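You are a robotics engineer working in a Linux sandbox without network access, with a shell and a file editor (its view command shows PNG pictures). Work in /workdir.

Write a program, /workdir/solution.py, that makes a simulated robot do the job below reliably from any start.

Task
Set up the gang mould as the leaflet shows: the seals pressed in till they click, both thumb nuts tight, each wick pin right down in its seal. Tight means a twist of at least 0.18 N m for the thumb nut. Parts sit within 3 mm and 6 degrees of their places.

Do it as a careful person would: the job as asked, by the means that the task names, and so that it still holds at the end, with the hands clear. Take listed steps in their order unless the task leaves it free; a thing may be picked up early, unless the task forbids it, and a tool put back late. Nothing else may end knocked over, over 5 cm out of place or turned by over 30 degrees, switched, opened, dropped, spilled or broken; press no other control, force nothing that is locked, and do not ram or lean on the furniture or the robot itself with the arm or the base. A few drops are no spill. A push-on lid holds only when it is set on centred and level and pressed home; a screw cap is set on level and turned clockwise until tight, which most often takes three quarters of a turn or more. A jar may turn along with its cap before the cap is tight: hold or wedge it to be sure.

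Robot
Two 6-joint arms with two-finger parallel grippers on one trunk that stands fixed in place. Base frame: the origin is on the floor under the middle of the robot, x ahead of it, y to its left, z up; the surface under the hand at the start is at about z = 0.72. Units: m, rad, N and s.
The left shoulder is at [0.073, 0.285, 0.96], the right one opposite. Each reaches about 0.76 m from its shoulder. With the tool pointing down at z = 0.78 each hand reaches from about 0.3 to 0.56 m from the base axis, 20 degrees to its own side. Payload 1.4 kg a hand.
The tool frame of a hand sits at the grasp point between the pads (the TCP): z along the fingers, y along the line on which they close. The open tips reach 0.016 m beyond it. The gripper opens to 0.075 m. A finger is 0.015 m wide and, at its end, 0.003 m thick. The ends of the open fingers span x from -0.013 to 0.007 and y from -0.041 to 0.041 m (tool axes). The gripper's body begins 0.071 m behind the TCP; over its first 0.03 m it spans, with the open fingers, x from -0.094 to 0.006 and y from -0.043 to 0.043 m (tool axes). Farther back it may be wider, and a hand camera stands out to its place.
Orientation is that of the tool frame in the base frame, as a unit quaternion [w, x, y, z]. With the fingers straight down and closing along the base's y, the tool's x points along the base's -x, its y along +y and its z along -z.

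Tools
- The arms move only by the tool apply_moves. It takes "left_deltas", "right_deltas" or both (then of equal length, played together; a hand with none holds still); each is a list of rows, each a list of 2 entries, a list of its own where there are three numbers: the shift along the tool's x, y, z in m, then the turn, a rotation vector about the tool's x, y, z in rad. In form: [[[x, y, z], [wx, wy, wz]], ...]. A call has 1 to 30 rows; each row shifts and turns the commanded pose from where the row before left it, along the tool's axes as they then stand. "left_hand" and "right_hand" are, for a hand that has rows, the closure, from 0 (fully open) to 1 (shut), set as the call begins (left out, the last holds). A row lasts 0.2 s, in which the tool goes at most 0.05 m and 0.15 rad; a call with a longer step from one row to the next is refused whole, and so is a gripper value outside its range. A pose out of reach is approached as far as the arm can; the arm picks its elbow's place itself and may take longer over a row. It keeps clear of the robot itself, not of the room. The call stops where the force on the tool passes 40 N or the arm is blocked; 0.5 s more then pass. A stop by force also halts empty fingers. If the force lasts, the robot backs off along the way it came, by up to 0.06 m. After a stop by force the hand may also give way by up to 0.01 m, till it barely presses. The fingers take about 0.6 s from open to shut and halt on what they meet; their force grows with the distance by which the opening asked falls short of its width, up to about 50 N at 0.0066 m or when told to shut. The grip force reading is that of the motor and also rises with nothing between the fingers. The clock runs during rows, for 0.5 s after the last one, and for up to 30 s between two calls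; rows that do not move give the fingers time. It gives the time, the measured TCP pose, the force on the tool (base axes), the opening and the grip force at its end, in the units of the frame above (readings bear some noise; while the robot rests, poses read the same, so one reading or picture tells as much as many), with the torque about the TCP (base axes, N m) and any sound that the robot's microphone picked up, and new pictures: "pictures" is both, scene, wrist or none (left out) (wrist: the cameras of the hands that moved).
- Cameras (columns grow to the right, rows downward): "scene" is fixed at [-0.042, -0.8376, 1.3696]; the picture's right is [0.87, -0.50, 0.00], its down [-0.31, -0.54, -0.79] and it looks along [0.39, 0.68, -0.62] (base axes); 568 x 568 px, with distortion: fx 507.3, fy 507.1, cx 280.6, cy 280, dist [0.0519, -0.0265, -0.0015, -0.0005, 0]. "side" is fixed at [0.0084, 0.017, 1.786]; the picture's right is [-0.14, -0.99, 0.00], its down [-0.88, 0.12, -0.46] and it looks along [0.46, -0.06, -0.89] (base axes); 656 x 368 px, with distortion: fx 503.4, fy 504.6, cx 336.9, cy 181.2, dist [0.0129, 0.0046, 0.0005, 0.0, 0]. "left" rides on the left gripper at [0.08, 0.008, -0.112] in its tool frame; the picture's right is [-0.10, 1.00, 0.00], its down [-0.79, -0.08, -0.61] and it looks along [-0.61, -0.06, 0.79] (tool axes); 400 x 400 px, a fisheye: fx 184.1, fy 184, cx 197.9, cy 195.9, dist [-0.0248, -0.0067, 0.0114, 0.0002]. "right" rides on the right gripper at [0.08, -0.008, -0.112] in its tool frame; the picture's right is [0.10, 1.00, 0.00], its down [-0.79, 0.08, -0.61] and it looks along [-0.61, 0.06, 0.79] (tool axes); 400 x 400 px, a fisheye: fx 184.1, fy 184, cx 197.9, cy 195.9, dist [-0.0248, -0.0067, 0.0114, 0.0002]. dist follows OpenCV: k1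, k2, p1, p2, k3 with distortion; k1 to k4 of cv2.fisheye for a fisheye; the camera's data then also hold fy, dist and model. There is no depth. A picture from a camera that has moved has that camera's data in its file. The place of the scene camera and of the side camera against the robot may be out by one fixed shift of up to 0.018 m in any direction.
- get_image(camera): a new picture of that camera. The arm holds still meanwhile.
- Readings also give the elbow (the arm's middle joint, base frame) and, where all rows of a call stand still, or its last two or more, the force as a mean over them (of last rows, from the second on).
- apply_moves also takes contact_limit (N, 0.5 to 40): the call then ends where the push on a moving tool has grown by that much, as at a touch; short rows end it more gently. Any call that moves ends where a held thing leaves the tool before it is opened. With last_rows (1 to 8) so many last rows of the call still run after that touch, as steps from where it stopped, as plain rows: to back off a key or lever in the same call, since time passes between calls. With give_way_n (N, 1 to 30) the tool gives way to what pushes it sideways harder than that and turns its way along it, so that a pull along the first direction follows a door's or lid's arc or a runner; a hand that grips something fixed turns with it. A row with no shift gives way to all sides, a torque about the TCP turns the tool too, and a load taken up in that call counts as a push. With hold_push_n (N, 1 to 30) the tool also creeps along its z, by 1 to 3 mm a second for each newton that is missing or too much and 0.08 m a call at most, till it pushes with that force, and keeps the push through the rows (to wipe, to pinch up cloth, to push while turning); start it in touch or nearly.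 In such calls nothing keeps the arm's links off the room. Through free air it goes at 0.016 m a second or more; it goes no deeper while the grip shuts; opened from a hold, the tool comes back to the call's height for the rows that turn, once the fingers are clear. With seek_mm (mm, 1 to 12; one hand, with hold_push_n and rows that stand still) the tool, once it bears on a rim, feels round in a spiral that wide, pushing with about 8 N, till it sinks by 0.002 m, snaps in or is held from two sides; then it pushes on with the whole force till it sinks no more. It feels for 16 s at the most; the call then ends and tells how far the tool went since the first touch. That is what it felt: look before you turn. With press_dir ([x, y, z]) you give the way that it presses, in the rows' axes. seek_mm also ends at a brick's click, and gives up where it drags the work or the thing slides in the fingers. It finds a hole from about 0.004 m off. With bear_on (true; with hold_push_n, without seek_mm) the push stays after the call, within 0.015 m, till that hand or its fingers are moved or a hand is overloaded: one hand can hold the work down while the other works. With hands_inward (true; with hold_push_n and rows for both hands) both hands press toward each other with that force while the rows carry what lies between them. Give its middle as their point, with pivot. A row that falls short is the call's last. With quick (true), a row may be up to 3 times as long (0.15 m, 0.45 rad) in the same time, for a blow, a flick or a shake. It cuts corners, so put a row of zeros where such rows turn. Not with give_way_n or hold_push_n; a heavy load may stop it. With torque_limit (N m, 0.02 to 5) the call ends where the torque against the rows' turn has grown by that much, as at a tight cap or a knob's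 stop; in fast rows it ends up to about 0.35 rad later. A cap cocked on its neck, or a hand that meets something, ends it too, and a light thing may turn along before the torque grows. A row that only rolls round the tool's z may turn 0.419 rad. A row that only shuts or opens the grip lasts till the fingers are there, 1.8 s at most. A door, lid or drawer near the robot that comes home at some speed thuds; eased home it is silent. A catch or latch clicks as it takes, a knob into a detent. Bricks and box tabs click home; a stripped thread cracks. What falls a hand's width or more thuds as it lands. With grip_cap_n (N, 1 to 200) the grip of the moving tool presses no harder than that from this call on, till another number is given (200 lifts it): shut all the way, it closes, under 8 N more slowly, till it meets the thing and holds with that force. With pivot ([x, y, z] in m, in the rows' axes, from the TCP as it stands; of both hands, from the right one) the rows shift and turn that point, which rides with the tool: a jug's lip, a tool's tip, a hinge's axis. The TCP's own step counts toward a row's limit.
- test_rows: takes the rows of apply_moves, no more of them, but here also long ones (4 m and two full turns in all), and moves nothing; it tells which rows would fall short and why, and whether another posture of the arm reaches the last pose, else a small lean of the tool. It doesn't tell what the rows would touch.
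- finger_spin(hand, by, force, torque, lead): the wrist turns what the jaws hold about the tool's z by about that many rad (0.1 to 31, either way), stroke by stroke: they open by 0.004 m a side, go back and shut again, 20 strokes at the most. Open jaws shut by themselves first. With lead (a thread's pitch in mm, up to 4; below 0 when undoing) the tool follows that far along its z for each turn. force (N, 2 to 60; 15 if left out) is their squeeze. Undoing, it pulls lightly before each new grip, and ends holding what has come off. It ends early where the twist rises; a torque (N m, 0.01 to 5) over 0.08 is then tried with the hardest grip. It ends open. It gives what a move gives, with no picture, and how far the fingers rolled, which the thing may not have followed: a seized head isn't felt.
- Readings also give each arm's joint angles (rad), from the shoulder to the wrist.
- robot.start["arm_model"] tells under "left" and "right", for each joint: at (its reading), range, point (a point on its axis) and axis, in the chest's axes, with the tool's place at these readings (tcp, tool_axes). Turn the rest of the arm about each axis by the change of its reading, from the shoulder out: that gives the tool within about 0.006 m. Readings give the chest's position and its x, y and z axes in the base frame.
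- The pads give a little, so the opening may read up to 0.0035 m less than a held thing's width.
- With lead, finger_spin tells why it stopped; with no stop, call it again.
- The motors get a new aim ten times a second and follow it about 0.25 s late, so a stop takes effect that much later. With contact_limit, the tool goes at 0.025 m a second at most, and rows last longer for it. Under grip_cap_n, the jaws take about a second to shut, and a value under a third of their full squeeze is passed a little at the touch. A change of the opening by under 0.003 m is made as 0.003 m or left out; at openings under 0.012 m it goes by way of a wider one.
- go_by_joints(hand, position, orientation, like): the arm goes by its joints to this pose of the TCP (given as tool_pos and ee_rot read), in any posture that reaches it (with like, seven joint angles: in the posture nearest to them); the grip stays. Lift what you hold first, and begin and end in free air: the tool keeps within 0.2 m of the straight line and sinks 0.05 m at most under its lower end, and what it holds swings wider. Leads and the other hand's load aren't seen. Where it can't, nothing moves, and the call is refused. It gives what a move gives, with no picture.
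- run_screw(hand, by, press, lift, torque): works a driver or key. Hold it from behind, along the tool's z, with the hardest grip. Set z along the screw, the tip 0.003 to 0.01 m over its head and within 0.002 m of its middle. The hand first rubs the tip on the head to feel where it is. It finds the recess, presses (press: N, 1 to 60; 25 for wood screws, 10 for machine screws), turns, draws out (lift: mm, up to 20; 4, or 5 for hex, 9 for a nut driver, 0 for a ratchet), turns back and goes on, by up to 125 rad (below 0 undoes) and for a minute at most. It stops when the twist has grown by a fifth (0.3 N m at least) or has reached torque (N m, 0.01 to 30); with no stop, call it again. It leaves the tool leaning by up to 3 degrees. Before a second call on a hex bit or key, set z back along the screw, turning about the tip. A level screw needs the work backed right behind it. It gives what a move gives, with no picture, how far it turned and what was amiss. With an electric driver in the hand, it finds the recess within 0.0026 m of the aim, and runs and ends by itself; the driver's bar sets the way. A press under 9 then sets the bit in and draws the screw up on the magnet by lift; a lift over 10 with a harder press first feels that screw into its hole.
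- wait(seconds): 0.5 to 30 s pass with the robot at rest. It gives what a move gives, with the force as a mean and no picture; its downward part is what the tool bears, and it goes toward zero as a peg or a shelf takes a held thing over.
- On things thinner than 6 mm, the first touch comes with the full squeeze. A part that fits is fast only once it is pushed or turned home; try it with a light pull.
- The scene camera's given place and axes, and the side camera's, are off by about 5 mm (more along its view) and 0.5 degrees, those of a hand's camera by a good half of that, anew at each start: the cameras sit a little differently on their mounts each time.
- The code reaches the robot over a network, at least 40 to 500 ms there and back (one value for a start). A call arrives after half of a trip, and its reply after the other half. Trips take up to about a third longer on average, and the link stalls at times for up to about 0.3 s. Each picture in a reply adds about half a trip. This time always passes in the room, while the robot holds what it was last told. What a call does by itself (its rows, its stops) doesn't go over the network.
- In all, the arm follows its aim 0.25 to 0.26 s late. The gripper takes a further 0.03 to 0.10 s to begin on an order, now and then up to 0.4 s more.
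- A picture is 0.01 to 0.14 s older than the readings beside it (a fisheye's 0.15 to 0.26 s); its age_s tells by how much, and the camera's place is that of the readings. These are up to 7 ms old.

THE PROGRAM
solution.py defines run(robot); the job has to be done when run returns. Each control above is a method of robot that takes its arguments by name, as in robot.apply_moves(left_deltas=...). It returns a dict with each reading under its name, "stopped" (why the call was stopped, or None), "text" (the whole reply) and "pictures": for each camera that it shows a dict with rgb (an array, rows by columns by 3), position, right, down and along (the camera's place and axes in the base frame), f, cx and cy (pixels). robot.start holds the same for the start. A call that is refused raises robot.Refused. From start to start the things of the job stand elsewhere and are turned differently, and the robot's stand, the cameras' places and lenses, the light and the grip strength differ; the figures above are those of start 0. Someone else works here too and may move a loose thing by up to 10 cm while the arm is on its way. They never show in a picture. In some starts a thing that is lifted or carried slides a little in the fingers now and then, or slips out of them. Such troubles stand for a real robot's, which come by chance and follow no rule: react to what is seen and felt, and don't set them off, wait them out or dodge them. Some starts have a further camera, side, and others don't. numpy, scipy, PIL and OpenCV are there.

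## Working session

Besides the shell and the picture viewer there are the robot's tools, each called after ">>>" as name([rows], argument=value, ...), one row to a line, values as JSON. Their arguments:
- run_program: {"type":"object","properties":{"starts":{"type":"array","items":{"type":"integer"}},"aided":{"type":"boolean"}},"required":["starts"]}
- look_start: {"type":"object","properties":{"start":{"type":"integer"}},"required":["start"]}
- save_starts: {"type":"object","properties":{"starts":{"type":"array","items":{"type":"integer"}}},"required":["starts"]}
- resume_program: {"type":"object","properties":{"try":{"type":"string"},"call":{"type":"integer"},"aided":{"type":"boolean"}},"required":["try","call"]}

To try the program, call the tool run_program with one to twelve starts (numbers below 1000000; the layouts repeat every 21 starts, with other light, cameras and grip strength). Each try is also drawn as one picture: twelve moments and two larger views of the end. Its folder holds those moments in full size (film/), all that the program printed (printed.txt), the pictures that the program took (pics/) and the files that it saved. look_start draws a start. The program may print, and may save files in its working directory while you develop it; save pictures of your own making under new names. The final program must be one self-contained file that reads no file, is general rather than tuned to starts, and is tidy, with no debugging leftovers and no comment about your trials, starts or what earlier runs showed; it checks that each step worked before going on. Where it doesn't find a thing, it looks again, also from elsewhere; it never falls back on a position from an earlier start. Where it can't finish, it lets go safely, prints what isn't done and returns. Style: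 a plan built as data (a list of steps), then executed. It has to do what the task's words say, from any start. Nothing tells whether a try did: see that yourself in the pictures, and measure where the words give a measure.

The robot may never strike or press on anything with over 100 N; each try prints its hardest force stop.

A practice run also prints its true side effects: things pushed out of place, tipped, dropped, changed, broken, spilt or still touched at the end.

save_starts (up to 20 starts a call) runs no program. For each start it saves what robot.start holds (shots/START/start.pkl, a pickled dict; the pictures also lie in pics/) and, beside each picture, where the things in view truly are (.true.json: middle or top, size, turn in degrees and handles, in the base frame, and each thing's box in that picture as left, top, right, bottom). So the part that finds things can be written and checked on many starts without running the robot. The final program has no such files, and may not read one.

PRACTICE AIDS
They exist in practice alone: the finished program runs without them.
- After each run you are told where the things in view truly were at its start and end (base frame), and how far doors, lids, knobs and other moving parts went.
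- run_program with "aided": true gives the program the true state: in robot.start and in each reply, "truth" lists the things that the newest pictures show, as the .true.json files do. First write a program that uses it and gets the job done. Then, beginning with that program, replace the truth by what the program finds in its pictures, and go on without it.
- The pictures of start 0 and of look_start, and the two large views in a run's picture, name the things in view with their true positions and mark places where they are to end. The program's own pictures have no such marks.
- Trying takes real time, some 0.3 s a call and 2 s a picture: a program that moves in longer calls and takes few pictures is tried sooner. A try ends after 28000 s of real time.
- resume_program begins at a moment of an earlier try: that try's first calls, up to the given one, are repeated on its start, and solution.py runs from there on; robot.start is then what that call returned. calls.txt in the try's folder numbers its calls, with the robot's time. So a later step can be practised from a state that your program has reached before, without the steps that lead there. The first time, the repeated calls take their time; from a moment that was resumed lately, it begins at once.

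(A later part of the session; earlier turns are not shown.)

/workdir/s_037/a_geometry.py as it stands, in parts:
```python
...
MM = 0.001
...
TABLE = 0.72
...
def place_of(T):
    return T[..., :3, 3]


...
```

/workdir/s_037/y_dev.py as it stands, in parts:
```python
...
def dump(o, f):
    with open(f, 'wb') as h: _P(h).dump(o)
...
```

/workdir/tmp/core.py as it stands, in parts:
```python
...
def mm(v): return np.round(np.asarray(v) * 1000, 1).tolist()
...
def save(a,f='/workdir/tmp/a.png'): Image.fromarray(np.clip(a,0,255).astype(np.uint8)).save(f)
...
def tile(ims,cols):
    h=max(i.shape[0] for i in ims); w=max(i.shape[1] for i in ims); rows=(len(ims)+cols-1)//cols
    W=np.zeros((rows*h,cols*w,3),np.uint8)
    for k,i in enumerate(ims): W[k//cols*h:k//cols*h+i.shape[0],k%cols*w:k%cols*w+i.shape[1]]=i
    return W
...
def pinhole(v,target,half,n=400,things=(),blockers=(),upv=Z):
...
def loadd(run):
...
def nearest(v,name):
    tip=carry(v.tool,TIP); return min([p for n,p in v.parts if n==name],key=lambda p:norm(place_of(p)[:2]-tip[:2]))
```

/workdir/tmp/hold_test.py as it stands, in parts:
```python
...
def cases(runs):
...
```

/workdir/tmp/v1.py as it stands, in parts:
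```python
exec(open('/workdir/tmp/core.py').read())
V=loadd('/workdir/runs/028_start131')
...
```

View /workdir/runs/038_start186/film.png

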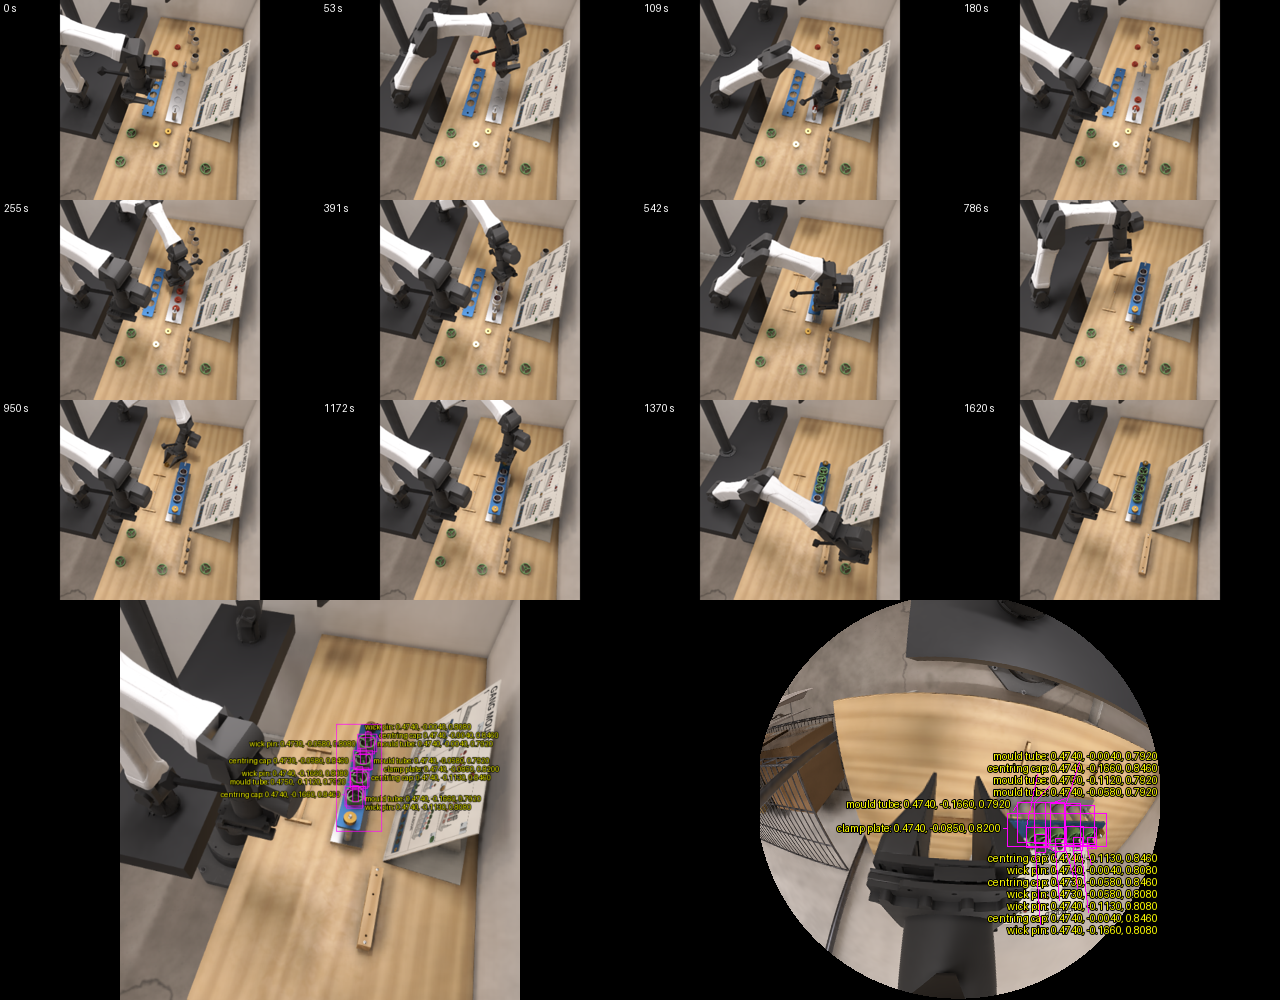

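```bash
cd /workdir && n=$(grep -n "thud" runs/038_start195/notes.txt | cut -d: -f1); sed -n "$((n-75)),$((n+70))p" runs/038_start195/notes.txt | grep -v "  found\|   look" | cut -c1-200
```

```text
   over [0.5, 0.1, -1.8] [-3.3, -0.9, 1.4]
   at [-1.3, -0.9, -7.4] [5.3, 3.5] [3.0, 2.1, 4.2] 43.7 need -4.0
   at [-1.7, 0.4, -0.1] [7.6, -1.6] [-3.8, -2.4, 0.8] 43.7 need 3.0
   let go 20.0 [5.1, 4.9, 4.9, 4.9, 5.0, 4.8]
  seen cap 56 [0.89, 0.88] [0.1, 0.8, -0.4, -1.3, 11.7, -0.0]
== ck 537 t 1093.6 set_cap
drag [3.23, 55.0, -10.0, 30.0] [568.4, -355.4, 724.0] [[172.1, 3.9, 0.0], [55.0, -140.0, 0.0], [-45.0, -150.0, 0.0]]
   locate pin 78 0.82 [-0.1, -3.9, -0.2]
   locate pin 74 0.82 [-0.8, 0.6, 0.9]
   settle 4 [1.4, 1.0, 0.8]
   gripped 11.6 57.8
   hold 82 0.95 [0.6, -0.1, 0.3, -0.1, 0.0, 0.0] 11.6 tip [1.6, 0.0, 132.3]
   hold 82 0.73 [0.1, 0.1, 0.1, 2.1, 0.0, -3.0] 11.6 tip [1.7, 0.1, 133.0]
   rod -8.5 [0.36, 0.02, 0.05]
   hold 80 0.92 [-0.7, 0.1, -0.5, 0.2, 0.0, -0.2] 11.6 tip [1.7, -0.0, 133.2]
   locate cap 45 0.91 [1.5, -1.1, -5.0]
   over [0.9, 1.4, -1.7] [-5.4, -5.5, 4.4]
   over [-0.6, 0.6, 1.1] [2.5, -0.9, -4.0]
   at [9.7, 0.9, 2.2] [-33.4, -3.6] [-7.3, 0.0, 1.0] 11.6 need -8.0
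   at [10.4, 2.9, 1.6] [-21.5, -3.8] [-13.4, 0.7, 1.6] 11.6 need -8.0
   over [-0.2, 0.4, -3.5] [2.8, 4.5, 2.6]
   at [0.1, -0.4, -8.9] [0.8, -0.6] [-0.2, 0.0, 0.6] 11.6 need -8.0
   hold 80 0.57 [0.1, -0.1, 0.1, 0.8, 0.0, -1.4] 11.6 tip [1.7, -0.1, 132.4]
   rod -2.5 [0.3, 0.01, 0.02]
   hold 80 0.96 [-0.6, 0.0, -0.4, -1.5, 0.0, 2.5] 11.6 tip [1.8, 0.0, 132.5]
   over [2.0, 0.3, 2.1] [2.9, -1.7, 2.6]
   over [1.2, -0.8, 0.1] [-2.4, -2.2, -0.2]
   over [-0.4, -1.4, 0.1] [-1.4, -2.2, -2.0]
   over [-0.2, -1.5, -1.0] [-1.6, 0.5, -2.0]
   at [12.2, -0.8, 3.1] [-42.8, 5.4] [-0.6, -0.4, 4.3] 11.6 need -8.0
   at [11.8, -0.8, 2.6] [-21.3, 1.8] [-1.3, 0.6, 3.0] 11.6 need -8.0
   over [1.0, 0.2, 0.2] [-0.6, -3.7, 0.8]
   at [10.5, -0.8, -3.0] [-32.2, 1.3] [-4.4, 0.6, 0.1] 11.6 need -8.0
   at [7.8, 1.3, -7.3] [-5.2, -4.0] [-2.8, 0.8, 0.5] 11.6 need -8.0
   over [-1.9, 0.5, 0.1] [-1.0, 5.0, -3.9]
   over [0.8, 0.6, 0.9] [-1.8, 0.6, 2.5]
   at [11.2, -0.5, 3.2] [-38.5, 2.5] [-0.3, 1.0, 3.4] 11.6 need -8.0
   at [11.8, 0.0, 2.7] [-22.4, 1.1] [-0.9, 0.0, 3.6] 11.6 need -8.0
   hold 80 0.76 [-0.4, 0.1, -0.3, 0.1, 0.0, -0.1] 11.6 tip [1.8, -0.0, 131.8]
   rod -6.5 [0.35, 0.02, 0.04]
   hold 80 0.95 [0.1, -0.1, -0.0, -0.1, 0.0, 0.2] 11.6 tip [1.9, -0.1, 131.4]
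   over [-1.7, -1.5, -1.2] [-1.3, 5.2, 6.8]
   over [0.6, -0.4, -1.0] [1.2, -3.4, 3.6]
   at [12.5, -0.8, 3.6] [-45.4, 1.0] [-2.1, 0.0, 3.5] 11.6 need -8.0
   at [12.1, -1.4, 3.3] [-23.8, 2.3] [-4.4, 0.8, 4.1] 11.6 need -8.0
   over [1.0, -0.7, 0.4] [0.1, -1.6, 0.8]
   at [14.4, -1.1, 0.8] [-48.0, 2.1] [0.7, 0.1, 1.8] 11.6 need -8.0
   at [8.4, 0.9, -6.0] [-7.6, -6.1] [-1.5, 0.6, 0.2] 11.6 need -8.0
   over [0.7, -0.3, 0.0] [0.3, 0.9, 0.7]
   at [13.1, -1.0, 3.7] [-45.6, -0.1] [-1.0, -0.1, 2.2] 11.6 need -8.0
   at [6.2, 1.6, -7.5] [1.0, -5.7] [-2.3, 0.1, -1.8] 11.6 need -8.0
   hold 80 0.79 [0.0, 0.1, -0.0, 1.2, 0.0, -2.1] 11.6 tip [1.9, 0.0, 131.5]
   rod 3.0 [0.27, 0.02, 0.14]
   hold 80 0.95 [0.1, -0.1, 0.0, -2.0, 0.0, 3.2] 11.6 tip [1.9, -0.0, 131.0]
   over [0.9, -1.6, 1.7] [-3.5, -4.9, -1.7]
   over [1.8, -0.8, 1.1] [-4.5, -4.9, 0.0]
   over [-0.4, -1.2, 0.2] [-2.2, 2.4, -0.9]
   at [13.4, -1.3, 0.6] [-43.6, 4.0] [0.9, -0.7, 1.9] 11.6 need -8.0
   at [7.2, 0.3, -7.3] [-3.4, -1.7] [3.3, 0.1, 0.8] 11.6 need -8.0
   over [-0.4, 0.4, -0.1] [-0.1, -4.4, 0.2]
   at [0.8, 0.7, -11.4] [-4.3, 0.5] [-0.2, -0.2, 1.2] 11.6 need -8.0
   at [7.0, 0.6, 6.3] [-25.0, -0.3] [0.2, -0.5, 1.7] 11.6 need 0
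   let go 20.0 [20.5, 21.9, 23.3, 24.7, 26.2, 27.5]
   ! 613 heard: thud
move cap right [0.42, 10.0, -20.0, 61.93] [539.7, -438.5, 720.0] True
   locate cap 56 0.91 [4.4, 2.4, -3.0]
   locate cap 56 0.93 [0.3, 2.1, 0.0]
   settle 4 [3.0, -0.2, 2.0]
   gripped 43.5 16.5
   hold 39 0.95 [0.4, 0.1, -0.9, 1.5, 11.3, -0.2] 43.5 tip [2.2, 0.0, 8.7]
   hold 38 0.89 [-0.2, 0.0, 0.5, 0.9, 8.3, -0.2] 43.5 tip [2.8, -0.1, 7.9]
   over [0.2, -0.2, 2.3] [-4.2, -6.8, 2.0]
   at [-0.5, -2.2, -6.6] [16.1, 2.4] [-1.6, -1.9, -0.2] 43.5 need -4.0
   at [0.9, -2.6, -1.3] [7.1, -1.5] [9.2, 5.6, 2.8] 43.5 need 3.0
   let go 20.0 [10.1, 9.8, 8.8, 7.3, 5.8, 4.3]
  seen cap 56 [0.89, 0.74] [0.7, -1.2, -1.3, 3.2, 4.6, -0.0]
== ck 638 t 1297.9 set_cap
move pin right [2.01, 45.0, -10.0, 41.93] [567.5, -358.6, 724.7] True
   locate pin 78 0.0 [0.7, -0.4, 0.1]
TROUBLE 640 push wick pin 1 down into its seal the pin is not where it was
  lying pin [474.0, -352.0, 720.0] [1.22, 0.8, 89.64]
  lying pin [340.0, -564.0, 720.0] [0.64, 0.44, 88.16]
  lying pin [688.0, -554.0, 720.0] [0.38, 0.26, 87.58]
inspect 685 pin [469.1, -354.5] [474.0, -354.0] [[0.95, 87.13], [0.7, 97.68], [0.51, 74.65], [0.37, 100.79]] 0.95
move pin right [6.31, 95.0, 10.0, -30.0] [335.4, -343.6, 719.9] ([238.2, -127.5, 721.9], [87.13, 88.0])
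   locate pin 116 0.79 [-0.6, 1.2, -0.0]
   locate pin 106 0.76 [0.3, -0.8, -0.9]
   settle 4 [3.7, -1.0, 2.0]
   gripped 11.6 58.1
   press 1.6 0.0 4.4 21.4 [0.31, -0.33, 1.0]
   let go 20.0 [9.9, 9.9, 9.9, 9.9, 9.9, 9.9]
inspect 709 pin [364.6, -204.3] [366.0, -204.0] [[1.15, 88.99], [0.62, 98.38], [0.43, 99.99], [0.42, 74.01]] 1.15
move pin right [4.77, 65.0, 10.0, 41.93] [246.8, -140.6, 724.3] True
   locate pin 136 0.84 [-0.4, 1.2, -3.9]
   locate pin 133 0.84 [-0.2, 0.1, -0.5]
   settle 4 [7.1, -3.5, 3.9]
   gripped 11.4 57.7
   hold 88 0.62 [0.8, 0.2, 0.4, 1.9, 0.0, -4.2] 11.4 tip [-1.4, 0.0, 141.4]
```

View /workdir/runs/038_start195/film.png

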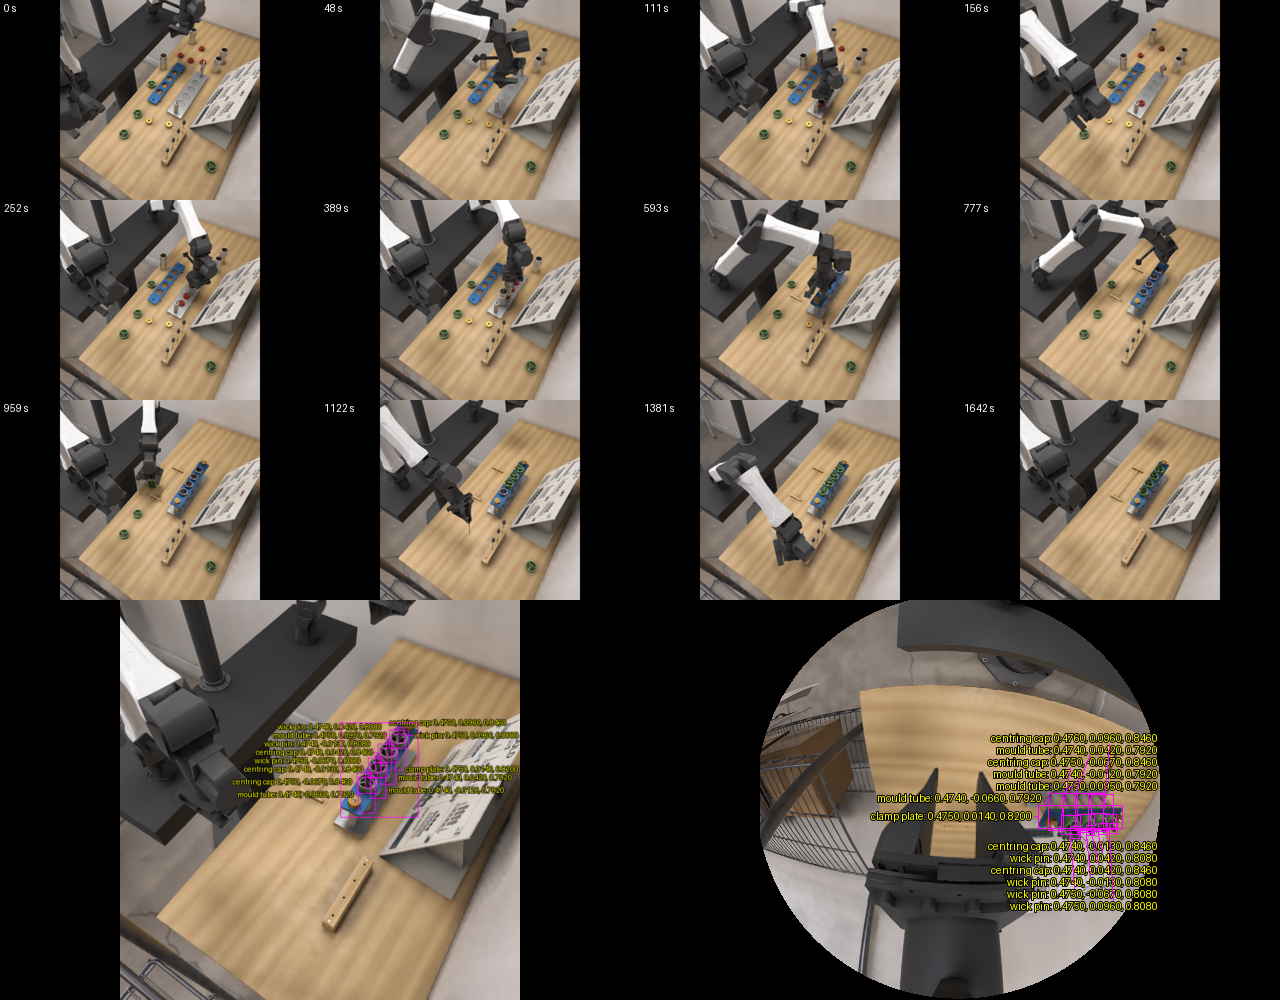

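```bash
cd /workdir && grep -n "RACK" s/*.py | cut -c1-200; sed -n '/^def find_rack/,/^$/p' s/e_finding.py; sed -n '/^def pull_to_rod_end/,/^    return/p' s/*.py; ls runs/038_start195/pics | sed -n '1,400p' | awk -F_ '$1>535 && $1<645' | grep png | tr '\n' ' '; for d in runs/03[28]_* runs/029_*; do if grep -q "^drag" $d/notes.txt; then echo $d $(grep "^drag" $d/notes.txt | cut -c1-80); awk '/^drag/{f=1} f&&/let go/{exit} f' $d/notes.txt | grep "  at \|rod\|locate" | cut -c1-70 | tr -s ' ' | sed 's/ \[[^]]*\] \[[^]]*\] [0-9.]*.*//' | tr '\n' ';'; echo; fi; done
```

```text
s/b_shapes.py:151:RACKED_PIN = Shape(PIN.solids, [PIN.edges], [PIN.flanks[0], (0.0017, 0.045, 0.126, 0, DARK)])
s/b_shapes.py:153:RACK = Shape([block(0.014, 0.09, 0, 0.04)])
s/b_shapes.py:157:RACK_HOLES = (np.arange(4) - 1.5) * 0.046
s/e_finding.py:196:        holes = carry(turn(2, yaw), RACK_HOLES[:, None] * Y)[:, :2] / CELL
s/g_bench.py:147:        for y in RACK_HOLES:
s/g_bench.py:155:        shape = RACKED_PIN if kind is PINS else kind.shape
s/g_bench.py:250:        return [(BASE, self.base), (LEAFLET, self.leaflet), (RACK, self.rack), (REST, self.rest)]
s/h_handling.py:149:        return [(RACK, self.rack)] * (part.kind is not PINS) + [other.body for other in self.parts if other is not part]
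def find_rack(scores):
    """The place where four pin heads stand in a row."""
    best = (0, None)
    for yaw in np.arange(-30, 31) * DEG:
        holes = carry(turn(2, yaw), RACK_HOLES[:, None] * Y)[:, :2] / CELL
        shifts = [np.array([[1, 0, -j], [0, 1, -i]]) for i, j in holes]
        row = np.min([cv2.warpAffine(scores, matrix, scores.shape[::-1]) for matrix in shifts], 0)
        if row.max() > best[0]:
            best = row.max(), standing(*GRID.reshape(-1, 2)[row.argmax()], TABLE, yaw)
    if best[0] < 0.2:
        raise Trouble("the pins are not in view")
    return best[1]

def pull_to_rod_end(view, match, pose):
    """Corrects the match of a pin at `pose` so that its rod ends where it is seen to; returns by how much."""
    ends = (rod_end(view, pose, PIN_POINT + guess) for guess in (0, 0.03, -0.03))
    seen = next((end for end in ends if end is not None), None)
    if seen is None:
        return np.inf
    end, axis = carry(pose, PIN_POINT * Z), pose[:3, 2]
    ray = (end - view.eye) / norm(end - view.eye)
    normal = axis - (axis @ ray) * ray
    slope = (np.array([normal, np.cross(end - place_of(match.pose), normal)]) @ match.pose[:3, :3]).ravel()
    gain = match.covariance @ slope / (slope @ match.covariance @ slope + (0.4 * MM * norm(normal)) ** 2)
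    match.pose = match.pose @ rigid(gain * (normal @ axis) * (seen - PIN_POINT))
    return abs(seen - PIN_POINT)
540_left.png 543_right.png 545_right.png 553_right.png 556_right.png 567_right.png 569_right.png 571_right.png 580_right.png 583_right.png 594_right.png 596_right.png 598_right.png 606_right.png 608_right.png 612_right.png 623_right.png 626_right.png 643_right.png runs/032_start156 drag [1.26, 35.0, 0.0, -20.0] [567.2, -310.5, 724.0] [[76.1, -22.4, 0.0], [55.0,
 locate pin 78 0.96 [-0.8, -0.9, -0.9]; locate pin 78 0.86 [0.7, 0.2, 0.4]; rod 0.0 [0.32, 0.02, 0.07]; locate cap 56 0.91 [-0.9, -2.2, -3.8]; at; rod -1.5 [0.24, 0.02, 0.08]; at; at; at; at; at; at; rod 0.0 [0.35, 0.26, 0.08]; rod 17.5 [0.2, 0.2, 0.09]; rod 3.5 [0.27, 0.02, 0.07]; rod 0.5 [0.28, 0.03, 0.09]; at; at;
runs/032_start161 drag [1.95, 45.0, 0.0, 0.0] [602.4, -251.1, 724.0] [[98.0, -0.7, 0.0], [55.0, -1
 locate pin 78 0.87 [0.0, -0.3, -1.4]; locate pin 78 0.91 [0.5, 0.4, -1.0]; rod -0.5 [0.32, 0.01, 0.07]; locate cap 48 0.94 [0.3, -2.0, -3.6]; at; rod -1.5 [0.3, 0.02, 0.07]; at; at;
runs/032_start164 drag [2.98, 55.0, 0.0, 0.0] [602.1, -324.3, 724.0] [[108.8, 36.5, 0.0], [55.0, -
 locate pin 78 0.78 [-0.5, -0.6, -0.4]; locate pin 74 0.76 [-0.6, 0.1, -0.4]; rod 1.0 [0.39, 0.01, 0.04]; locate cap 57 0.95 [1.0, -1.1, -2.2]; at; rod -1.5 [0.44, 0.01, 0.07]; at; at;
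runs/032_start175 drag [2.27, 45.0, -10.0, -10.0] [544.5, -402.8, 724.0] [[137.1, 3.3, 0.0], [55.0
 locate pin 78 0.68 [-6.1, -1.0, -2.0]; locate pin 78 0.78 [1.6, 0.5, -0.6]; rod 1.0 [0.38, 0.02, 0.06]; locate cap 56 0.89 [-1.4, -2.1, -2.5]; at; rod -1.5 [0.36, 0.02, 0.04]; at; at;
runs/038_start182 drag [1.96, 45.0, 0.0, 0.0] [611.7, -244.8, 724.0] [[96.4, -5.7, 0.0], [55.0, -1
 locate pin 78 0.86 [0.3, -1.0, -1.3]; locate pin 78 0.82 [0.5, 0.3, -0.7]; rod -1.0 [0.26, 0.02, 0.08]; locate cap 56 0.93 [0.2, 1.3, -3.6]; at; rod -1.5 [0.26, 0.02, 0.07]; at; at; at; at; at; at;
runs/038_start185 drag [3.12, 55.0, 0.0, -10.0] [599.7, -279.2, 724.0] [[114.5, 37.0, 0.0], [55.0,
 locate pin 78 0.77 [-0.2, 0.0, -1.0]; locate pin 78 0.71 [2.8, 0.6, -0.4]; rod -1.5 [0.37, 0.01, 0.04]; locate cap 57 0.95 [-1.3, -2.9, -3.3]; at; rod -2.0 [0.34, 0.01, 0.05]; at; at; at; at; at; at;
runs/038_start186 drag [1.58, 40.0, -10.0, -10.0] [552.8, -399.6, 724.0] [[104.1, -42.4, 0.0], [55
 locate pin 78 0.49 [-2.6, -2.4, -1.2]; locate pin 78 0.49 [2.0, 0.1, -0.7]; rod -2.5 [0.27, 0.02, 0.08]; locate cap 56 0.95 [-1.7, 1.0, -2.5]; at; rod -1.5 [0.25, 0.02, 0.07]; at; at;
runs/038_start193 drag [2.16, 45.0, 0.0, 0.0] [595.7, -316.0, 724.0] [[102.1, 32.5, 0.0], [55.0, -
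 locate pin 78 0.73 [0.5, -0.6, -0.8]; locate pin 78 0.74 [-0.4, 0.0, 0.2]; rod 1.0 [0.38, 0.02, 0.07]; locate cap 55 0.96 [-0.8, 0.1, -2.6]; at; at; rod -2.0 [0.32, 0.02, 0.08]; locate cap 55 0.96 [-8.4, -0.2, -0.8]; at; rod -1.0 [0.34, 0.02, 0.09]; at; at; at; at; at; at;
runs/038_start195 drag [3.23, 55.0, -10.0, 30.0] [568.4, -355.4, 724.0] [[172.1, 3.9, 0.0], [55.0,
 locate pin 78 0.82 [-0.1, -3.9, -0.2]; locate pin 74 0.82 [-0.8, 0.6, 0.9]; rod -8.5 [0.36, 0.02, 0.05]; locate cap 45 0.91 [1.5, -1.1, -5.0]; at; at; at; rod -2.5 [0.3, 0.01, 0.02]; at; at; at; at; at; at; rod -6.5 [0.35, 0.02, 0.04]; at; at; at; at; at; at; rod 3.0 [0.27, 0.02, 0.14]; at; at; at; at;
runs/038_start196 drag [2.29, 45.0, -10.0, -10.0] [542.9, -402.7, 724.0] [[135.7, 6.2, 0.0], [55.0
 locate pin 78 0.56 [-5.9, -1.5, -1.6]; locate pin 78 0.77 [2.4, -0.1, -0.7]; rod 1.0 [0.35, 0.04, 0.07]; locate cap 55 0.87 [-1.5, -2.6, -1.3]; at; at; rod -1.5 [0.34, 0.02, 0.06]; locate cap 56 0.93 [-9.4, 1.2, -0.9]; at; rod -1.5 [0.32, 0.03, 0.05]; at; at;
runs/038_start198 drag [1.31, 35.0, 0.0, -20.0] [565.9, -265.1, 724.0] [[73.7, -23.7, 0.0], [55.0,
 locate pin 78 0.73 [-0.6, -0.8, -1.3]; locate pin 78 0.64 [2.3, 0.7, -1.1]; rod -1.0 [0.3, 0.01, 0.05]; locate cap 55 0.95 [0.3, -2.7, -4.0]; at; rod -1.5 [0.27, 0.01, 0.08]; at; at;
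runs/029_start151 drag [2.16, 45.0, 0.0, 0.0] [597.7, -314.0, 724.0] [[102.9, 32.9, 0.0], [55.0, -
 locate pin 78 0.73 [0.5, -0.8, -1.4]; locate pin 78 0.76 [1.0, 1.0, 0.2]; rod -1.5 [0.33, 0.01, 0.06]; locate cap 56 0.93 [-1.2, 0.7, -2.4]; at; at; at; rod -2.0 [0.34, 0.01, 0.05]; at; at;
runs/029_start153 drag [3.21, 55.0, -10.0, 30.0] [568.2, -355.6, 724.0] [[174.2, 3.4, 0.0], [55.0,
 locate pin 78 0.96 [-4.0, -4.1, -3.1]; locate pin 74 0.89 [-2.7, 0.7, -0.3]; rod 2.0 [0.47, 0.01, 0.05]; locate cap 56 0.95 [0.1, -2.3, -5.5]; at; at; at; rod -3.0 [0.42, 0.01, 0.04]; at; at;
runs/029_start154 drag [2.28, 45.0, -10.0, -10.0] [544.3, -403.4, 724.0] [[138.8, 2.4, 0.0], [55.0
 locate pin 78 0.64 [-4.9, -1.5, -1.9]; locate pin 78 0.74 [0.2, 0.9, -0.4]; rod 0.5 [0.33, 0.02, 0.05]; locate cap 55 0.93 [-2.0, -1.7, -2.3]; at; at; at; at; at; rod -1.5 [0.31, 0.03, 0.05]; at; at;
```

```bash
cd /workdir && ls runs/038_start195/pics | grep png | wc -l; python - <<'E'
import cv2, numpy as np, glob
fs=sorted(glob.glob('runs/038_start195/pics/*_right.png'))
fs=[f for f in fs if 540<int(f.split('/')[-1].split('_')[0])<615]
print(fs)
ims=[cv2.putText(cv2.imread(f),f.split('/')[-1],(5,20),0,0.6,(0,255,255),2) for f in fs]
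while len(ims)%4: ims.append(0*ims[0])
cv2.imwrite('tmp/m195.png',np.vstack([np.hstack(ims[i:i+4]) for i in range(0,len(ims),4)]))
E
```

```text
178
['runs/038_start195/pics/543_right.png', 'runs/038_start195/pics/545_right.png', 'runs/038_start195/pics/553_right.png', 'runs/038_start195/pics/556_right.png', 'runs/038_start195/pics/567_right.png', 'runs/038_start195/pics/569_right.png', 'runs/038_start195/pics/571_right.png', 'runs/038_start195/pics/580_right.png', 'runs/038_start195/pics/583_right.png', 'runs/038_start195/pics/594_right.png', 'runs/038_start195/pics/596_right.png', 'runs/038_start195/pics/598_right.png', 'runs/038_start195/pics/606_right.png', 'runs/038_start195/pics/608_right.png', 'runs/038_start195/pics/612_right.png']
```

View /workdir/tmp/m195.png

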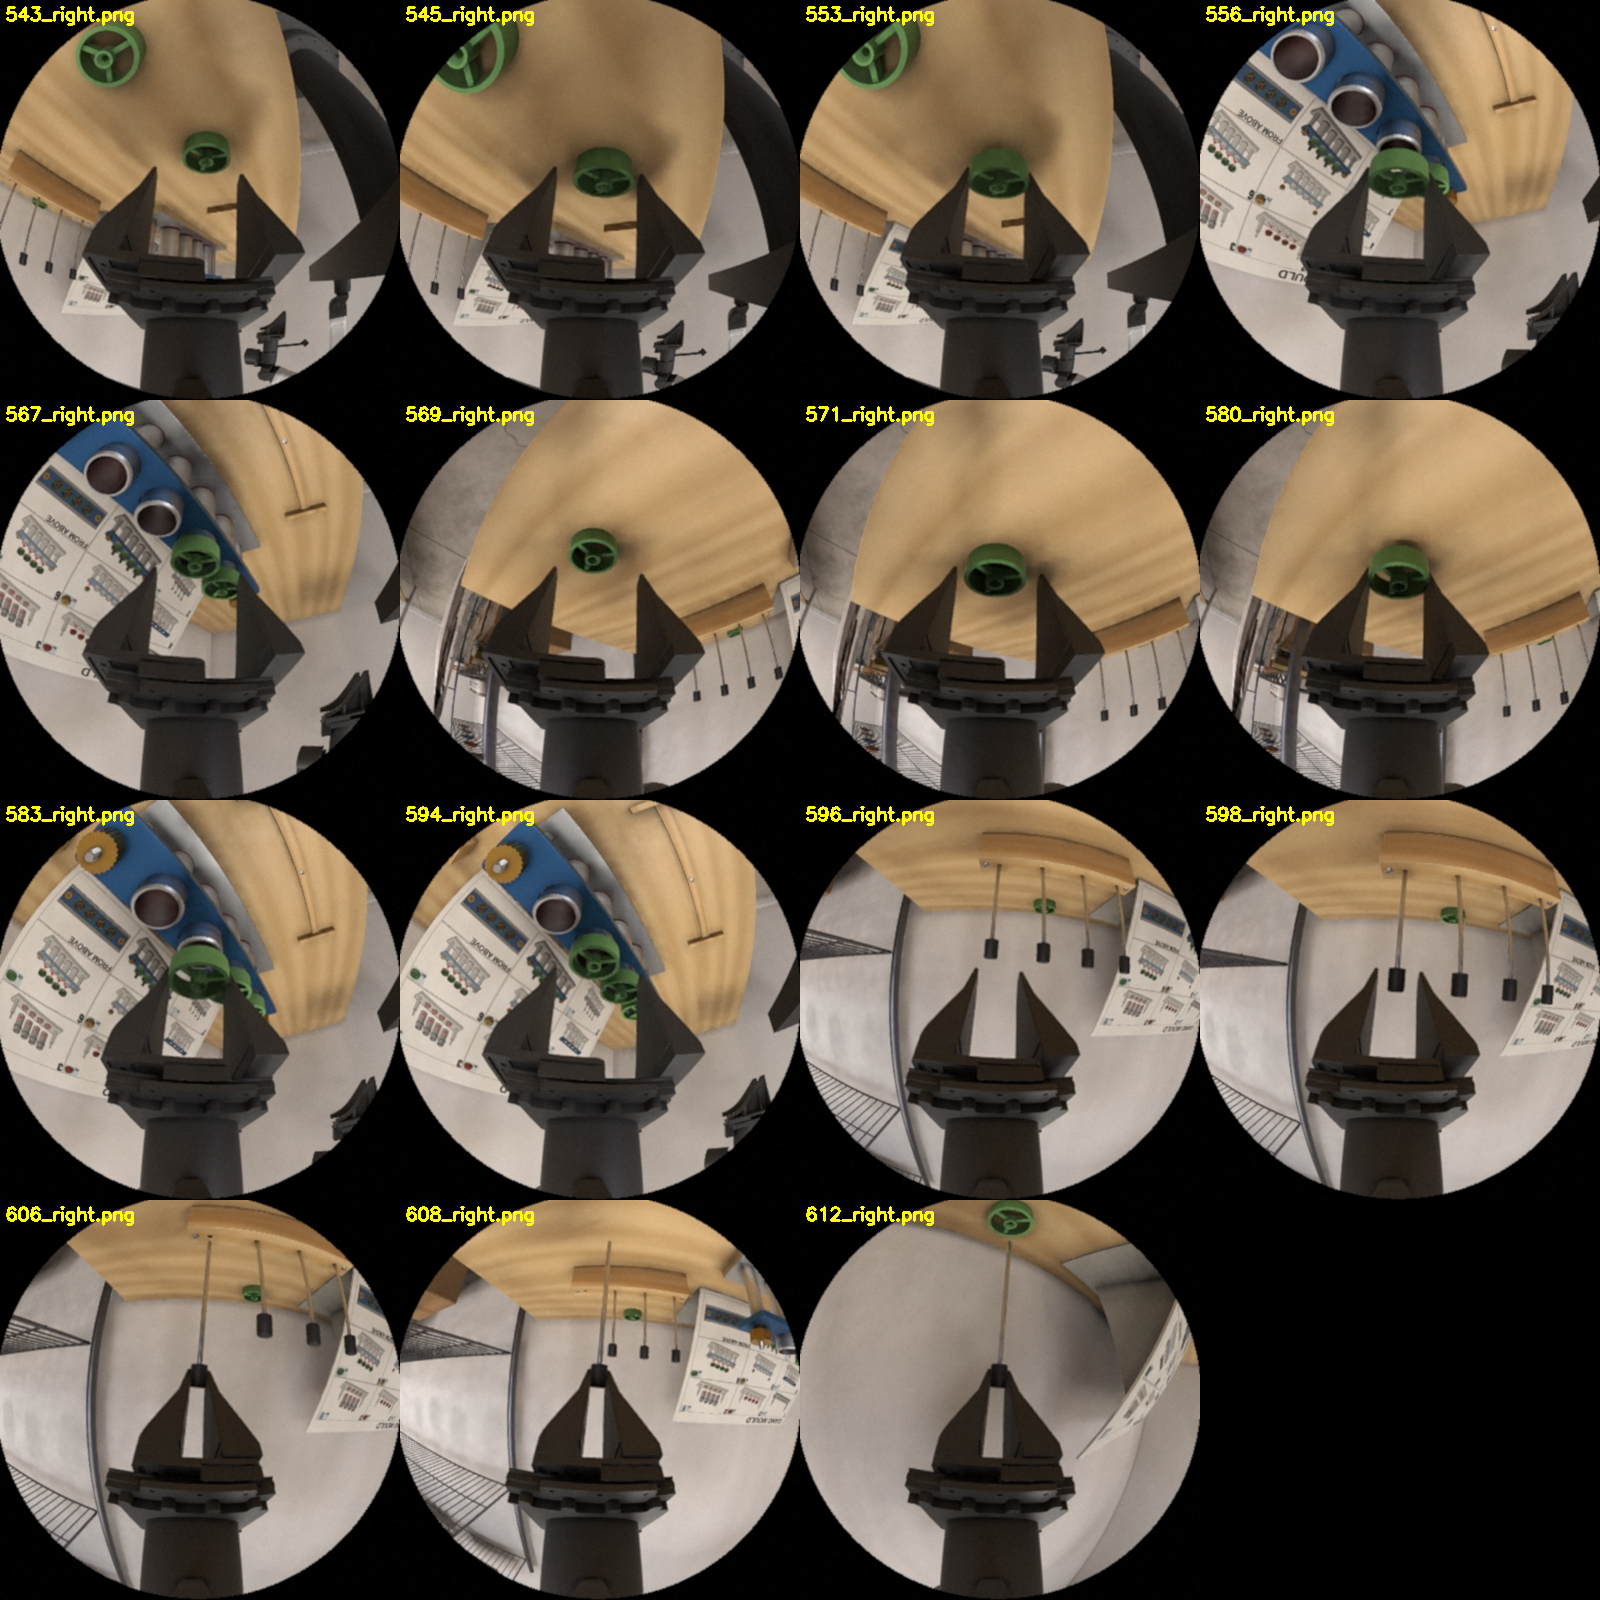

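```bash
cd /workdir && cat s/c_vision.py | sed -n 1,110p; sed -n 1,75p s/e_finding.py; cat tmp/core.py tmp/ck.py
```

```text
# ---------------------------------------------------------------- pictures


class View:
    """A picture of a hand camera, with the arm's joints at that moment and the camera's pose."""

    def __init__(self, picture, side, q, opening):
        self.rgb = np.asarray(picture["rgb"], np.uint8)
        self.focal = np.array([picture["f"], picture["fy"]])
        self.centre = np.array([picture["cx"], picture["cy"]])
        self.bend = np.r_[np.array(picture["dist"])[::-1], 1]
        self.side, self.q, self.opening = side, q, opening
        self.pose = forward(side, q) @ CAMERA_MOUNT[side]
        self.clear = np.zeros(self.rgb.shape[:2], np.uint8)
        half = len(self.clear) // 2
        cv2.circle(self.clear, (half, half), half - 6, 1, -1)

    def mask_hand(self, mount):
        """Marks the pixels that the hand itself covers."""
        hand = np.zeros_like(self.clear)
        for corners in hand_pieces(self.opening):
            mix = np.linspace(0, 1, 5)[:, None, None, None]
            points = (mix * corners[:, None] + (1 - mix) * corners).reshape(-1, 3)
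            pixels = self.lens(carry(inv(mount), points))
            cv2.fillConvexPoly(hand, cv2.convexHull(np.round(pixels).astype(np.int32)), 1)
        self.clear[cv2.dilate(hand, np.ones((5, 5), np.uint8)) > 0] = 0

    def keyed(self, colour):
        """The same view with a picture that is the brighter the more it has of a colour."""
        view, logs = copy(self), np.log(cv2.GaussianBlur(self.rgb.astype(np.float32), (0, 0), 0.6) + 8)
        view.rgb = np.dstack([40 * colour(*np.moveaxis(logs, -1, 0))] * 3)
        return view

    def lens(self, points):
        off_axis = np.hypot(points[..., 0], points[..., 1]) + 1e-12
        angle = np.minimum(np.arctan2(off_axis, points[..., 2]), 1.7)
        scale = angle * np.polyval(self.bend, angle ** 2) / off_axis
        return points[..., :2] * scale[..., None] * self.focal + self.centre

    def project(self, points):
        return self.lens((points - self.eye) @ self.pose[:3, :3])

    @property
    def eye(self):
        return place_of(self.pose)

    def shows(self, pixels):
        column, row = np.moveaxis(np.clip(np.round(pixels).astype(int), 0, len(self.clear) - 1), -1, 0)
        return self.clear[row, column] > 0

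    def sample(self, pixels):
        """Colours at a two-dimensional array of pixel positions."""
        return cv2.remap(np.asarray(self.rgb, np.float32), pixels.astype(np.float32), None, cv2.INTER_CUBIC,
                         borderMode=cv2.BORDER_REPLICATE)


@dataclass
class Match:
    """A fitted pose, its covariance, the number of edge points in view and the share of them that fit."""
    pose: np.ndarray
    covariance: np.ndarray
    count: int
    support: float


def edge_offsets(view, pixels, normals, tints, scale):
    """How far along its normal each edge point finds its edge in the picture, and how strong that edge is."""
    steps = np.arange(-max(4, 2.5 * scale), max(4, 2.5 * scale) + 0.1, 0.5)
    across = pixels[:, None] + steps[:, None] * normals[:, None]
    along = (normals[:, ::-1] * [-1, 1])[:, None]
    colours = sum(view.sample(across + k * along) for k in (-1, 0, 1)) / 3
    slope = -2 * gaussian_filter1d(colours, 1.2, axis=1, order=1)
    response = np.where(tints.any(1)[:, None], np.einsum("nsc,nc->ns", slope, tints), norm(slope))
    before, here, after = response[:, :-2], response[:, 1:-1], response[:, 2:]
    peaks = np.where((here > before) & (here >= after) & (here > 2), here, 0)
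    best = np.arange(len(peaks)), np.argmax(np.sqrt(peaks) * np.exp(-(steps[1:-1] / scale) ** 2 / 2), 1)
    curve = np.minimum(before[best] - 2 * here[best] + after[best], -1e-6)
    offsets = steps[1:-1][best[1]] + 0.25 * (before[best] - after[best]) / curve
    return np.where(peaks[best] > 0, offsets, 9.0), peaks[best]


def visible_edges(view, shape, pose, blockers):
    """Points, tangents, outward directions and tints of the edges that a view should show."""
    rows = shape.outline(carry(inv(pose), view.eye))
    points = carry(pose, rows[:, :3])
    keep = view.shows(view.project(points))
    for other, where in blockers:
        back = inv(where)
        keep &= ~other.hides(carry(back, view.eye), carry(back, points), 1.5 * MM)
    return points[keep], rows[keep, 3:6] @ pose[:3, :3].T, rows[keep, 6:9] @ pose[:3, :3].T, rows[keep, 9:12]


def fit(views, things, covariance, scales, frame=None, blockers=()):
    """Moves (shape, pose) pairs as one body till their edges lie on those of the views.

    The covariance tells how far they may move, in `frame` (by default that of the first). `scales` are
    the widths in pixels of the successive searches. Returns where that frame went.
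    """
    frame = things[0][1] if frame is None else frame
    stiffness, six = inv(covariance), np.zeros(6)
    for scale in scales:
        moved = frame @ rigid(six)
        slopes, offsets, strengths = [np.zeros((0, 6))], [np.zeros(0)], [np.zeros(0)]
        for view, (shape, pose) in product(views, things):
            others = [blocker for blocker in blockers if blocker[1] is not pose]
            points, tangents, outwards, tints = visible_edges(view, shape, moved @ inv(frame) @ pose, others)
            if not len(points):
                continue
            pixels = view.project(points)
            flow = np.stack([view.project(points + 1e-5 * axis) - pixels for axis in (X, Y, Z)], -1) / 1e-5
# ---------------------------------------------------------------- finding things

CELL = 2 * MM
GRID = np.stack(np.meshgrid(np.arange(0.15, 0.85, CELL), np.arange(-0.68, 0.62, CELL), indexing="ij"), -1)


def top_view(view, z):
    """The picture laid onto a level plane, and which of its cells the picture shows."""
    pixels = view.project(np.concatenate([GRID, np.full(GRID.shape[:2] + (1,), z)], -1))
    return view.sample(pixels), view.shows(pixels)


def find_plate(views, z):
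    """A first pose of the plate at about that height: the blue strip that most views agree on."""
    votes, seen = np.zeros(GRID.shape[:2], np.float32), np.ones(GRID.shape[:2], np.float32)
    for view in views:
        colours, shown = top_view(view, z + 0.008)
        votes += shown & (colours @ BLUISH > 15)
        seen += shown
    best = (0, None)
    for yaw in np.arange(-40, 41, 2) * DEG:
        offsets = np.stack(np.meshgrid(*[np.arange(-90, 91) * CELL] * 2, indexing="ij"), -1)
        local = offsets @ turn(2, yaw)[:2, :2]
        strip = np.exp(-(local[..., 0] / 0.03) ** 2) * (abs(local[..., 1]) < 0.165)
        score = cv2.filter2D(votes / seen, -1, strip / strip.sum(), borderType=cv2.BORDER_CONSTANT)
        if score.max() > best[0]:
            best = score.max(), standing(*GRID.reshape(-1, 2)[score.argmax()], z, yaw)
    if best[0] < 0.1:
        raise Trouble("the plate is not in view")
    return best[1]


def find_base(views, plate):
    """The grey strip that lies beside the plate."""
    trials = plate @ standing(*np.array(list(product(np.arange(-0.1, 0.28, 0.005), np.arange(-0.1, 0.11, 0.02),
                                                     [TABLE - PLATE_REST], np.arange(-12, 13, 4) * DEG))).T)
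    trials = trials[abs(carry(inv(plate), place_of(trials))[:, 0]) > 0.06]
    pose = trials[contrast(views, BASE, trials, 5 * MM, 40).argmax()]
    trials = pose @ standing(*np.array(list(product(np.arange(-4, 5, 2) * MM, np.arange(-60, 61, 3) * MM, [0],
                                                    np.arange(-3, 4) * DEG))).T)
    pose = trials[contrast(views, BASE, trials).argmax()]
    match = fit(views, [(BASE, pose)], spread(0.005, 1e-5, 1e-5, 0.02), (3, 2, 1.5, 1, 1))
    if match.support < 0.3:
        raise Trouble("the base is not in view")
    return match.pose


def aim_roughly(view, shape, pose):
    """Turns a view's camera so that the shape lands on its image."""
    for reach, step, width in ((8, 1.0, 5 * MM), (1, 0.5, 3 * MM)):
        angles = np.arange(-reach, reach + 0.1, step) * DEG
        turns = rigid([[0, 0, 0, a, b, 0] for a, b in product(angles, angles)])
        best = contrast([view], shape, view.pose @ turns @ inv(view.pose) @ pose, width).argmax()
        view.pose = view.pose @ inv(turns[best])


def sight(view, landmarks, slack, scales, blockers=()):
    """Corrects a view's camera pose by the landmarks in it; `slack` is how far it may be out (m, rad)."""
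    covariance = spread(slack[0], slack[0], slack[1], slack[1])
    match = fit([view], landmarks, covariance, scales, view.pose, blockers)
    if match.support < 0.65:
        wider = fit([view], landmarks, 4 * covariance, (6, 4, *scales), view.pose, blockers)
        match = wider if wider.support > max(match.support + 0.15, 0.6) else match
    if match.support < 0.4 or match.count * match.support < 40:
        return None
    view.pose = view.pose @ inv(match.pose) @ view.pose
    return match


def calibrate(arm, views, landmarks, rough):
    """Calibrates an arm by views of landmarks, and gives the views their true poses."""
    arm.sightings = []
    for view in views:
        view.pose = arm.camera(view.q)
        if rough:
import glob,pickle,sys,os,json,time
for _f in sorted(glob.glob('/workdir/s/[a-x]_*.py')): exec(compile(open(_f).read(),_f,'exec'))
from PIL import Image
def note(*a): pass
def f2(v): return np.round(np.asarray(v, float), 2).tolist()
def mm(v): return np.round(np.asarray(v) * 1000, 1).tolist()
np.set_printoptions(precision=4,suppress=True,linewidth=200)
def save(a,f='/workdir/tmp/a.png'): Image.fromarray(np.clip(a,0,255).astype(np.uint8)).save(f)
def up(a,k): return cv2.resize(a,None,fx=k,fy=k,interpolation=cv2.INTER_CUBIC)
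def tile(ims,cols):
    h=max(i.shape[0] for i in ims); w=max(i.shape[1] for i in ims); rows=(len(ims)+cols-1)//cols
    W=np.zeros((rows*h,cols*w,3),np.uint8)
    for k,i in enumerate(ims): W[k//cols*h:k//cols*h+i.shape[0],k%cols*w:k%cols*w+i.shape[1]]=i
    return W
def read_q(r,side):
    w,x,y,z=r[side+'_ee_rot']; T=shift(r[side+'_tool_pos']); T[:3,:3]=Rotation.from_quat([x,y,z,w]).as_matrix(); return inverse(side,T)
def views_of(run,skip=1):
    out=[];last={}
    for e in pickle.load(open(run+'/log.pkl','rb'))[:]:
        r=e[2]; last={**last,**r}
        if skip: skip-=1; continue
        for n,p in r.get('pictures',{}).items():
            if n in SHOULDER: out.append(View(p,n,read_q(last,n),last[n+'_gripper_width']))
    return out
def pinhole(v,target,half,n=400,things=(),blockers=(),upv=Z):
    "upright pinhole crop around a point, with model edges drawn"
    z=np.array(target,float)-v.eye; d=norm(z); z/=d; x=np.cross(z,upv); x/=norm(x); y=np.cross(z,x)
    t=half/d*np.linspace(-1,1,n)
    im=np.clip(cv2.remap(v.rgb,v.project(v.eye+z+t[None,:,None]*x+t[:,None,None]*y).astype(np.float32),None,cv2.INTER_LANCZOS4),0,255)
    for shape,pose in things:
        P=visible_edges(v,shape,pose,blockers)[0]-v.eye
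        for u in (np.c_[P@x,P@y]/(P@z)[:,None]/(half/d)+1)*(n-1)/2:
            if np.all(abs(u)<1e4): cv2.circle(im,(int(round(u[0]*16)),int(round(u[1]*16))),14,(0,255,255),-1,cv2.LINE_AA,4)
    return im
def loadv(run):
    D,plate,base=pickle.load(open(run+'/views.pkl','rb')); V=[]
    for d in D: v=object.__new__(View); v.__dict__=d; V.append(v)
    return V,plate,base
def truths(s):
    out={}
    for f in glob.glob('/workdir/shots/%d/pics/*.true.json'%(s%21)):
        T=json.load(open(f)); T=T['things'] if isinstance(T,dict) else T
        for t in T: out[(t['name'],tuple(t['centre']))]=t
    return list(out.values())
def gauge(s,plate):
    t=[t for t in truths(s) if t['name']=='clamp plate'][0]
    return plate@inv(standing(*t['centre'][:2],PLATE_REST,(t['yaw']+90)*DEG))
def loadd(run):
    out={}
    if os.path.exists(run+'/dev.pkl'): rows=pickle.load(open(run+'/dev.pkl','rb'))
    else:
        rows=[]; f=open(run+'/views.pk','rb')
        while f.peek(1):
            r=pickle.load(f)
            for k in ('rgb','clear'): r[1][k]=cv2.imdecode(r[1][k],-1)
            rows.append(r)
    for n,d,mount,parts,base in rows:
        v=object.__new__(View); v.__dict__=d; v.mount=mount; v.parts=parts; v.base=base; v.tool=v.pose@inv(mount); out[n]=v
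    return out
SH=dict(seal=SEAL,tube=TUBE,nut=NUT,cap=CAP,pin=PIN,plate=PLATE)
def nearest(v,name):
    tip=carry(v.tool,TIP); return min([p for n,p in v.parts if n==name],key=lambda p:norm(place_of(p)[:2]-tip[:2]))
import sys,glob,os,numpy as np
D='/workdir/tmp/rpck'; os.makedirs(D,exist_ok=True); os.chdir(D)
exec(open('/workdir/solution.py').read())
np.set_printoptions(precision=3,suppress=True,linewidth=200)
def note(*a): pass
def loadck(run,call):
    f=glob.glob('/workdir/runs/%s/ck/%04d_*'%(run,call))[0]; return undump(f)[1]
```

```bash
cd /workdir && cat > tmp/holes.py <<'E'
exec(open('/workdir/tmp/core.py').read())
import re
ims=[]; cases=[]
for run in sorted(glob.glob('runs/029_*')+glob.glob('runs/032_*')+glob.glob('runs/038_*')):
    L=open(run+'/notes.txt').read().split('\n')
    i=next((i for i,l in enumerate(L) if l.startswith('drag')),None)
    if i is None: continue
    j=next(k for k in range(i,len(L)) if 'let go' in L[k])
    V=loadd(run)
    looks=[(k,int(L[k].split()[1])) for k in range(i,j) if L[k].startswith('   look')]
    # home = pin pose just before the grip; the view after it holds the pin
    g=next(k for k in range(i,j) if 'gripped' in L[k])
    n=[n for k,n in looks if k<g][-1]
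    d=np.array(eval(L[[k for k in range(i,g) if 'locate pin' in L[k]][-1]].split(' ',7)[7]))*MM
    home=place_of(nearest(V[n],'pin'))+d
    after=[n for k,n in looks if k>g][0]
    hov=[n for k,n in looks if L[k+2].startswith('   over') and k>g and 'hold' in L[k+1]]
    ats=[l.split(']')[0][6:]+']' for l in L[g:j] if l.startswith('   at')]
    print(run, mm(home), after, hov, len(ats))
    for n in [after]+hov[:2]:
        v=V[n]; top=np.r_[home[:2],TABLE+0.04]
        im=pinhole(v,top,0.025,250)
        cv2.drawMarker(im,(125,125),(0,255,255),cv2.MARKER_CROSS,8,1)
        cv2.putText(im,'%s %d'%(run[5:].replace('start',''),n),(3,14),0,0.45,(255,255,255),1)
        ims.append(im); cases.append((run,n,home,v))
save(tile(ims,6))
pickle.dump([(r,n,h,v.__dict__) for r,n,h,v in cases],open('tmp/holes.pkl','wb'))
E
python tmp/holes.py
```

```text
runs/029_start151 [599.1, -313.8, 722.8] 535 [556] 5
runs/029_start153 [561.4, -359.0, 720.6] 480 [498] 5
runs/029_start154 [539.6, -404.1, 721.7] 613 [637] 7
runs/032_start156 [567.1, -311.2, 723.5] 501 [519, 537] 9
runs/032_start161 [602.9, -251.0, 721.6] 504 [519] 3
runs/032_start164 [601.0, -324.8, 723.2] 510 [525] 3
runs/032_start175 [540.0, -403.2, 721.4] 520 [537] 3
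runs/038_start182 [612.5, -245.4, 722.0] 549 [565] 7
runs/038_start185 [602.3, -278.6, 722.6] 670 [686] 7
runs/038_start186 [552.2, -401.9, 722.1] 594 [610] 3
runs/038_start193 [595.8, -316.6, 723.4] 530 [559] 9
runs/038_start195 [567.5, -358.6, 724.7] 549 [568, 587, 603] 19
runs/038_start196 [539.4, -404.3, 721.7] 499 [525] 5
runs/038_start198 [567.6, -265.2, 721.6] 485 [] 3
```

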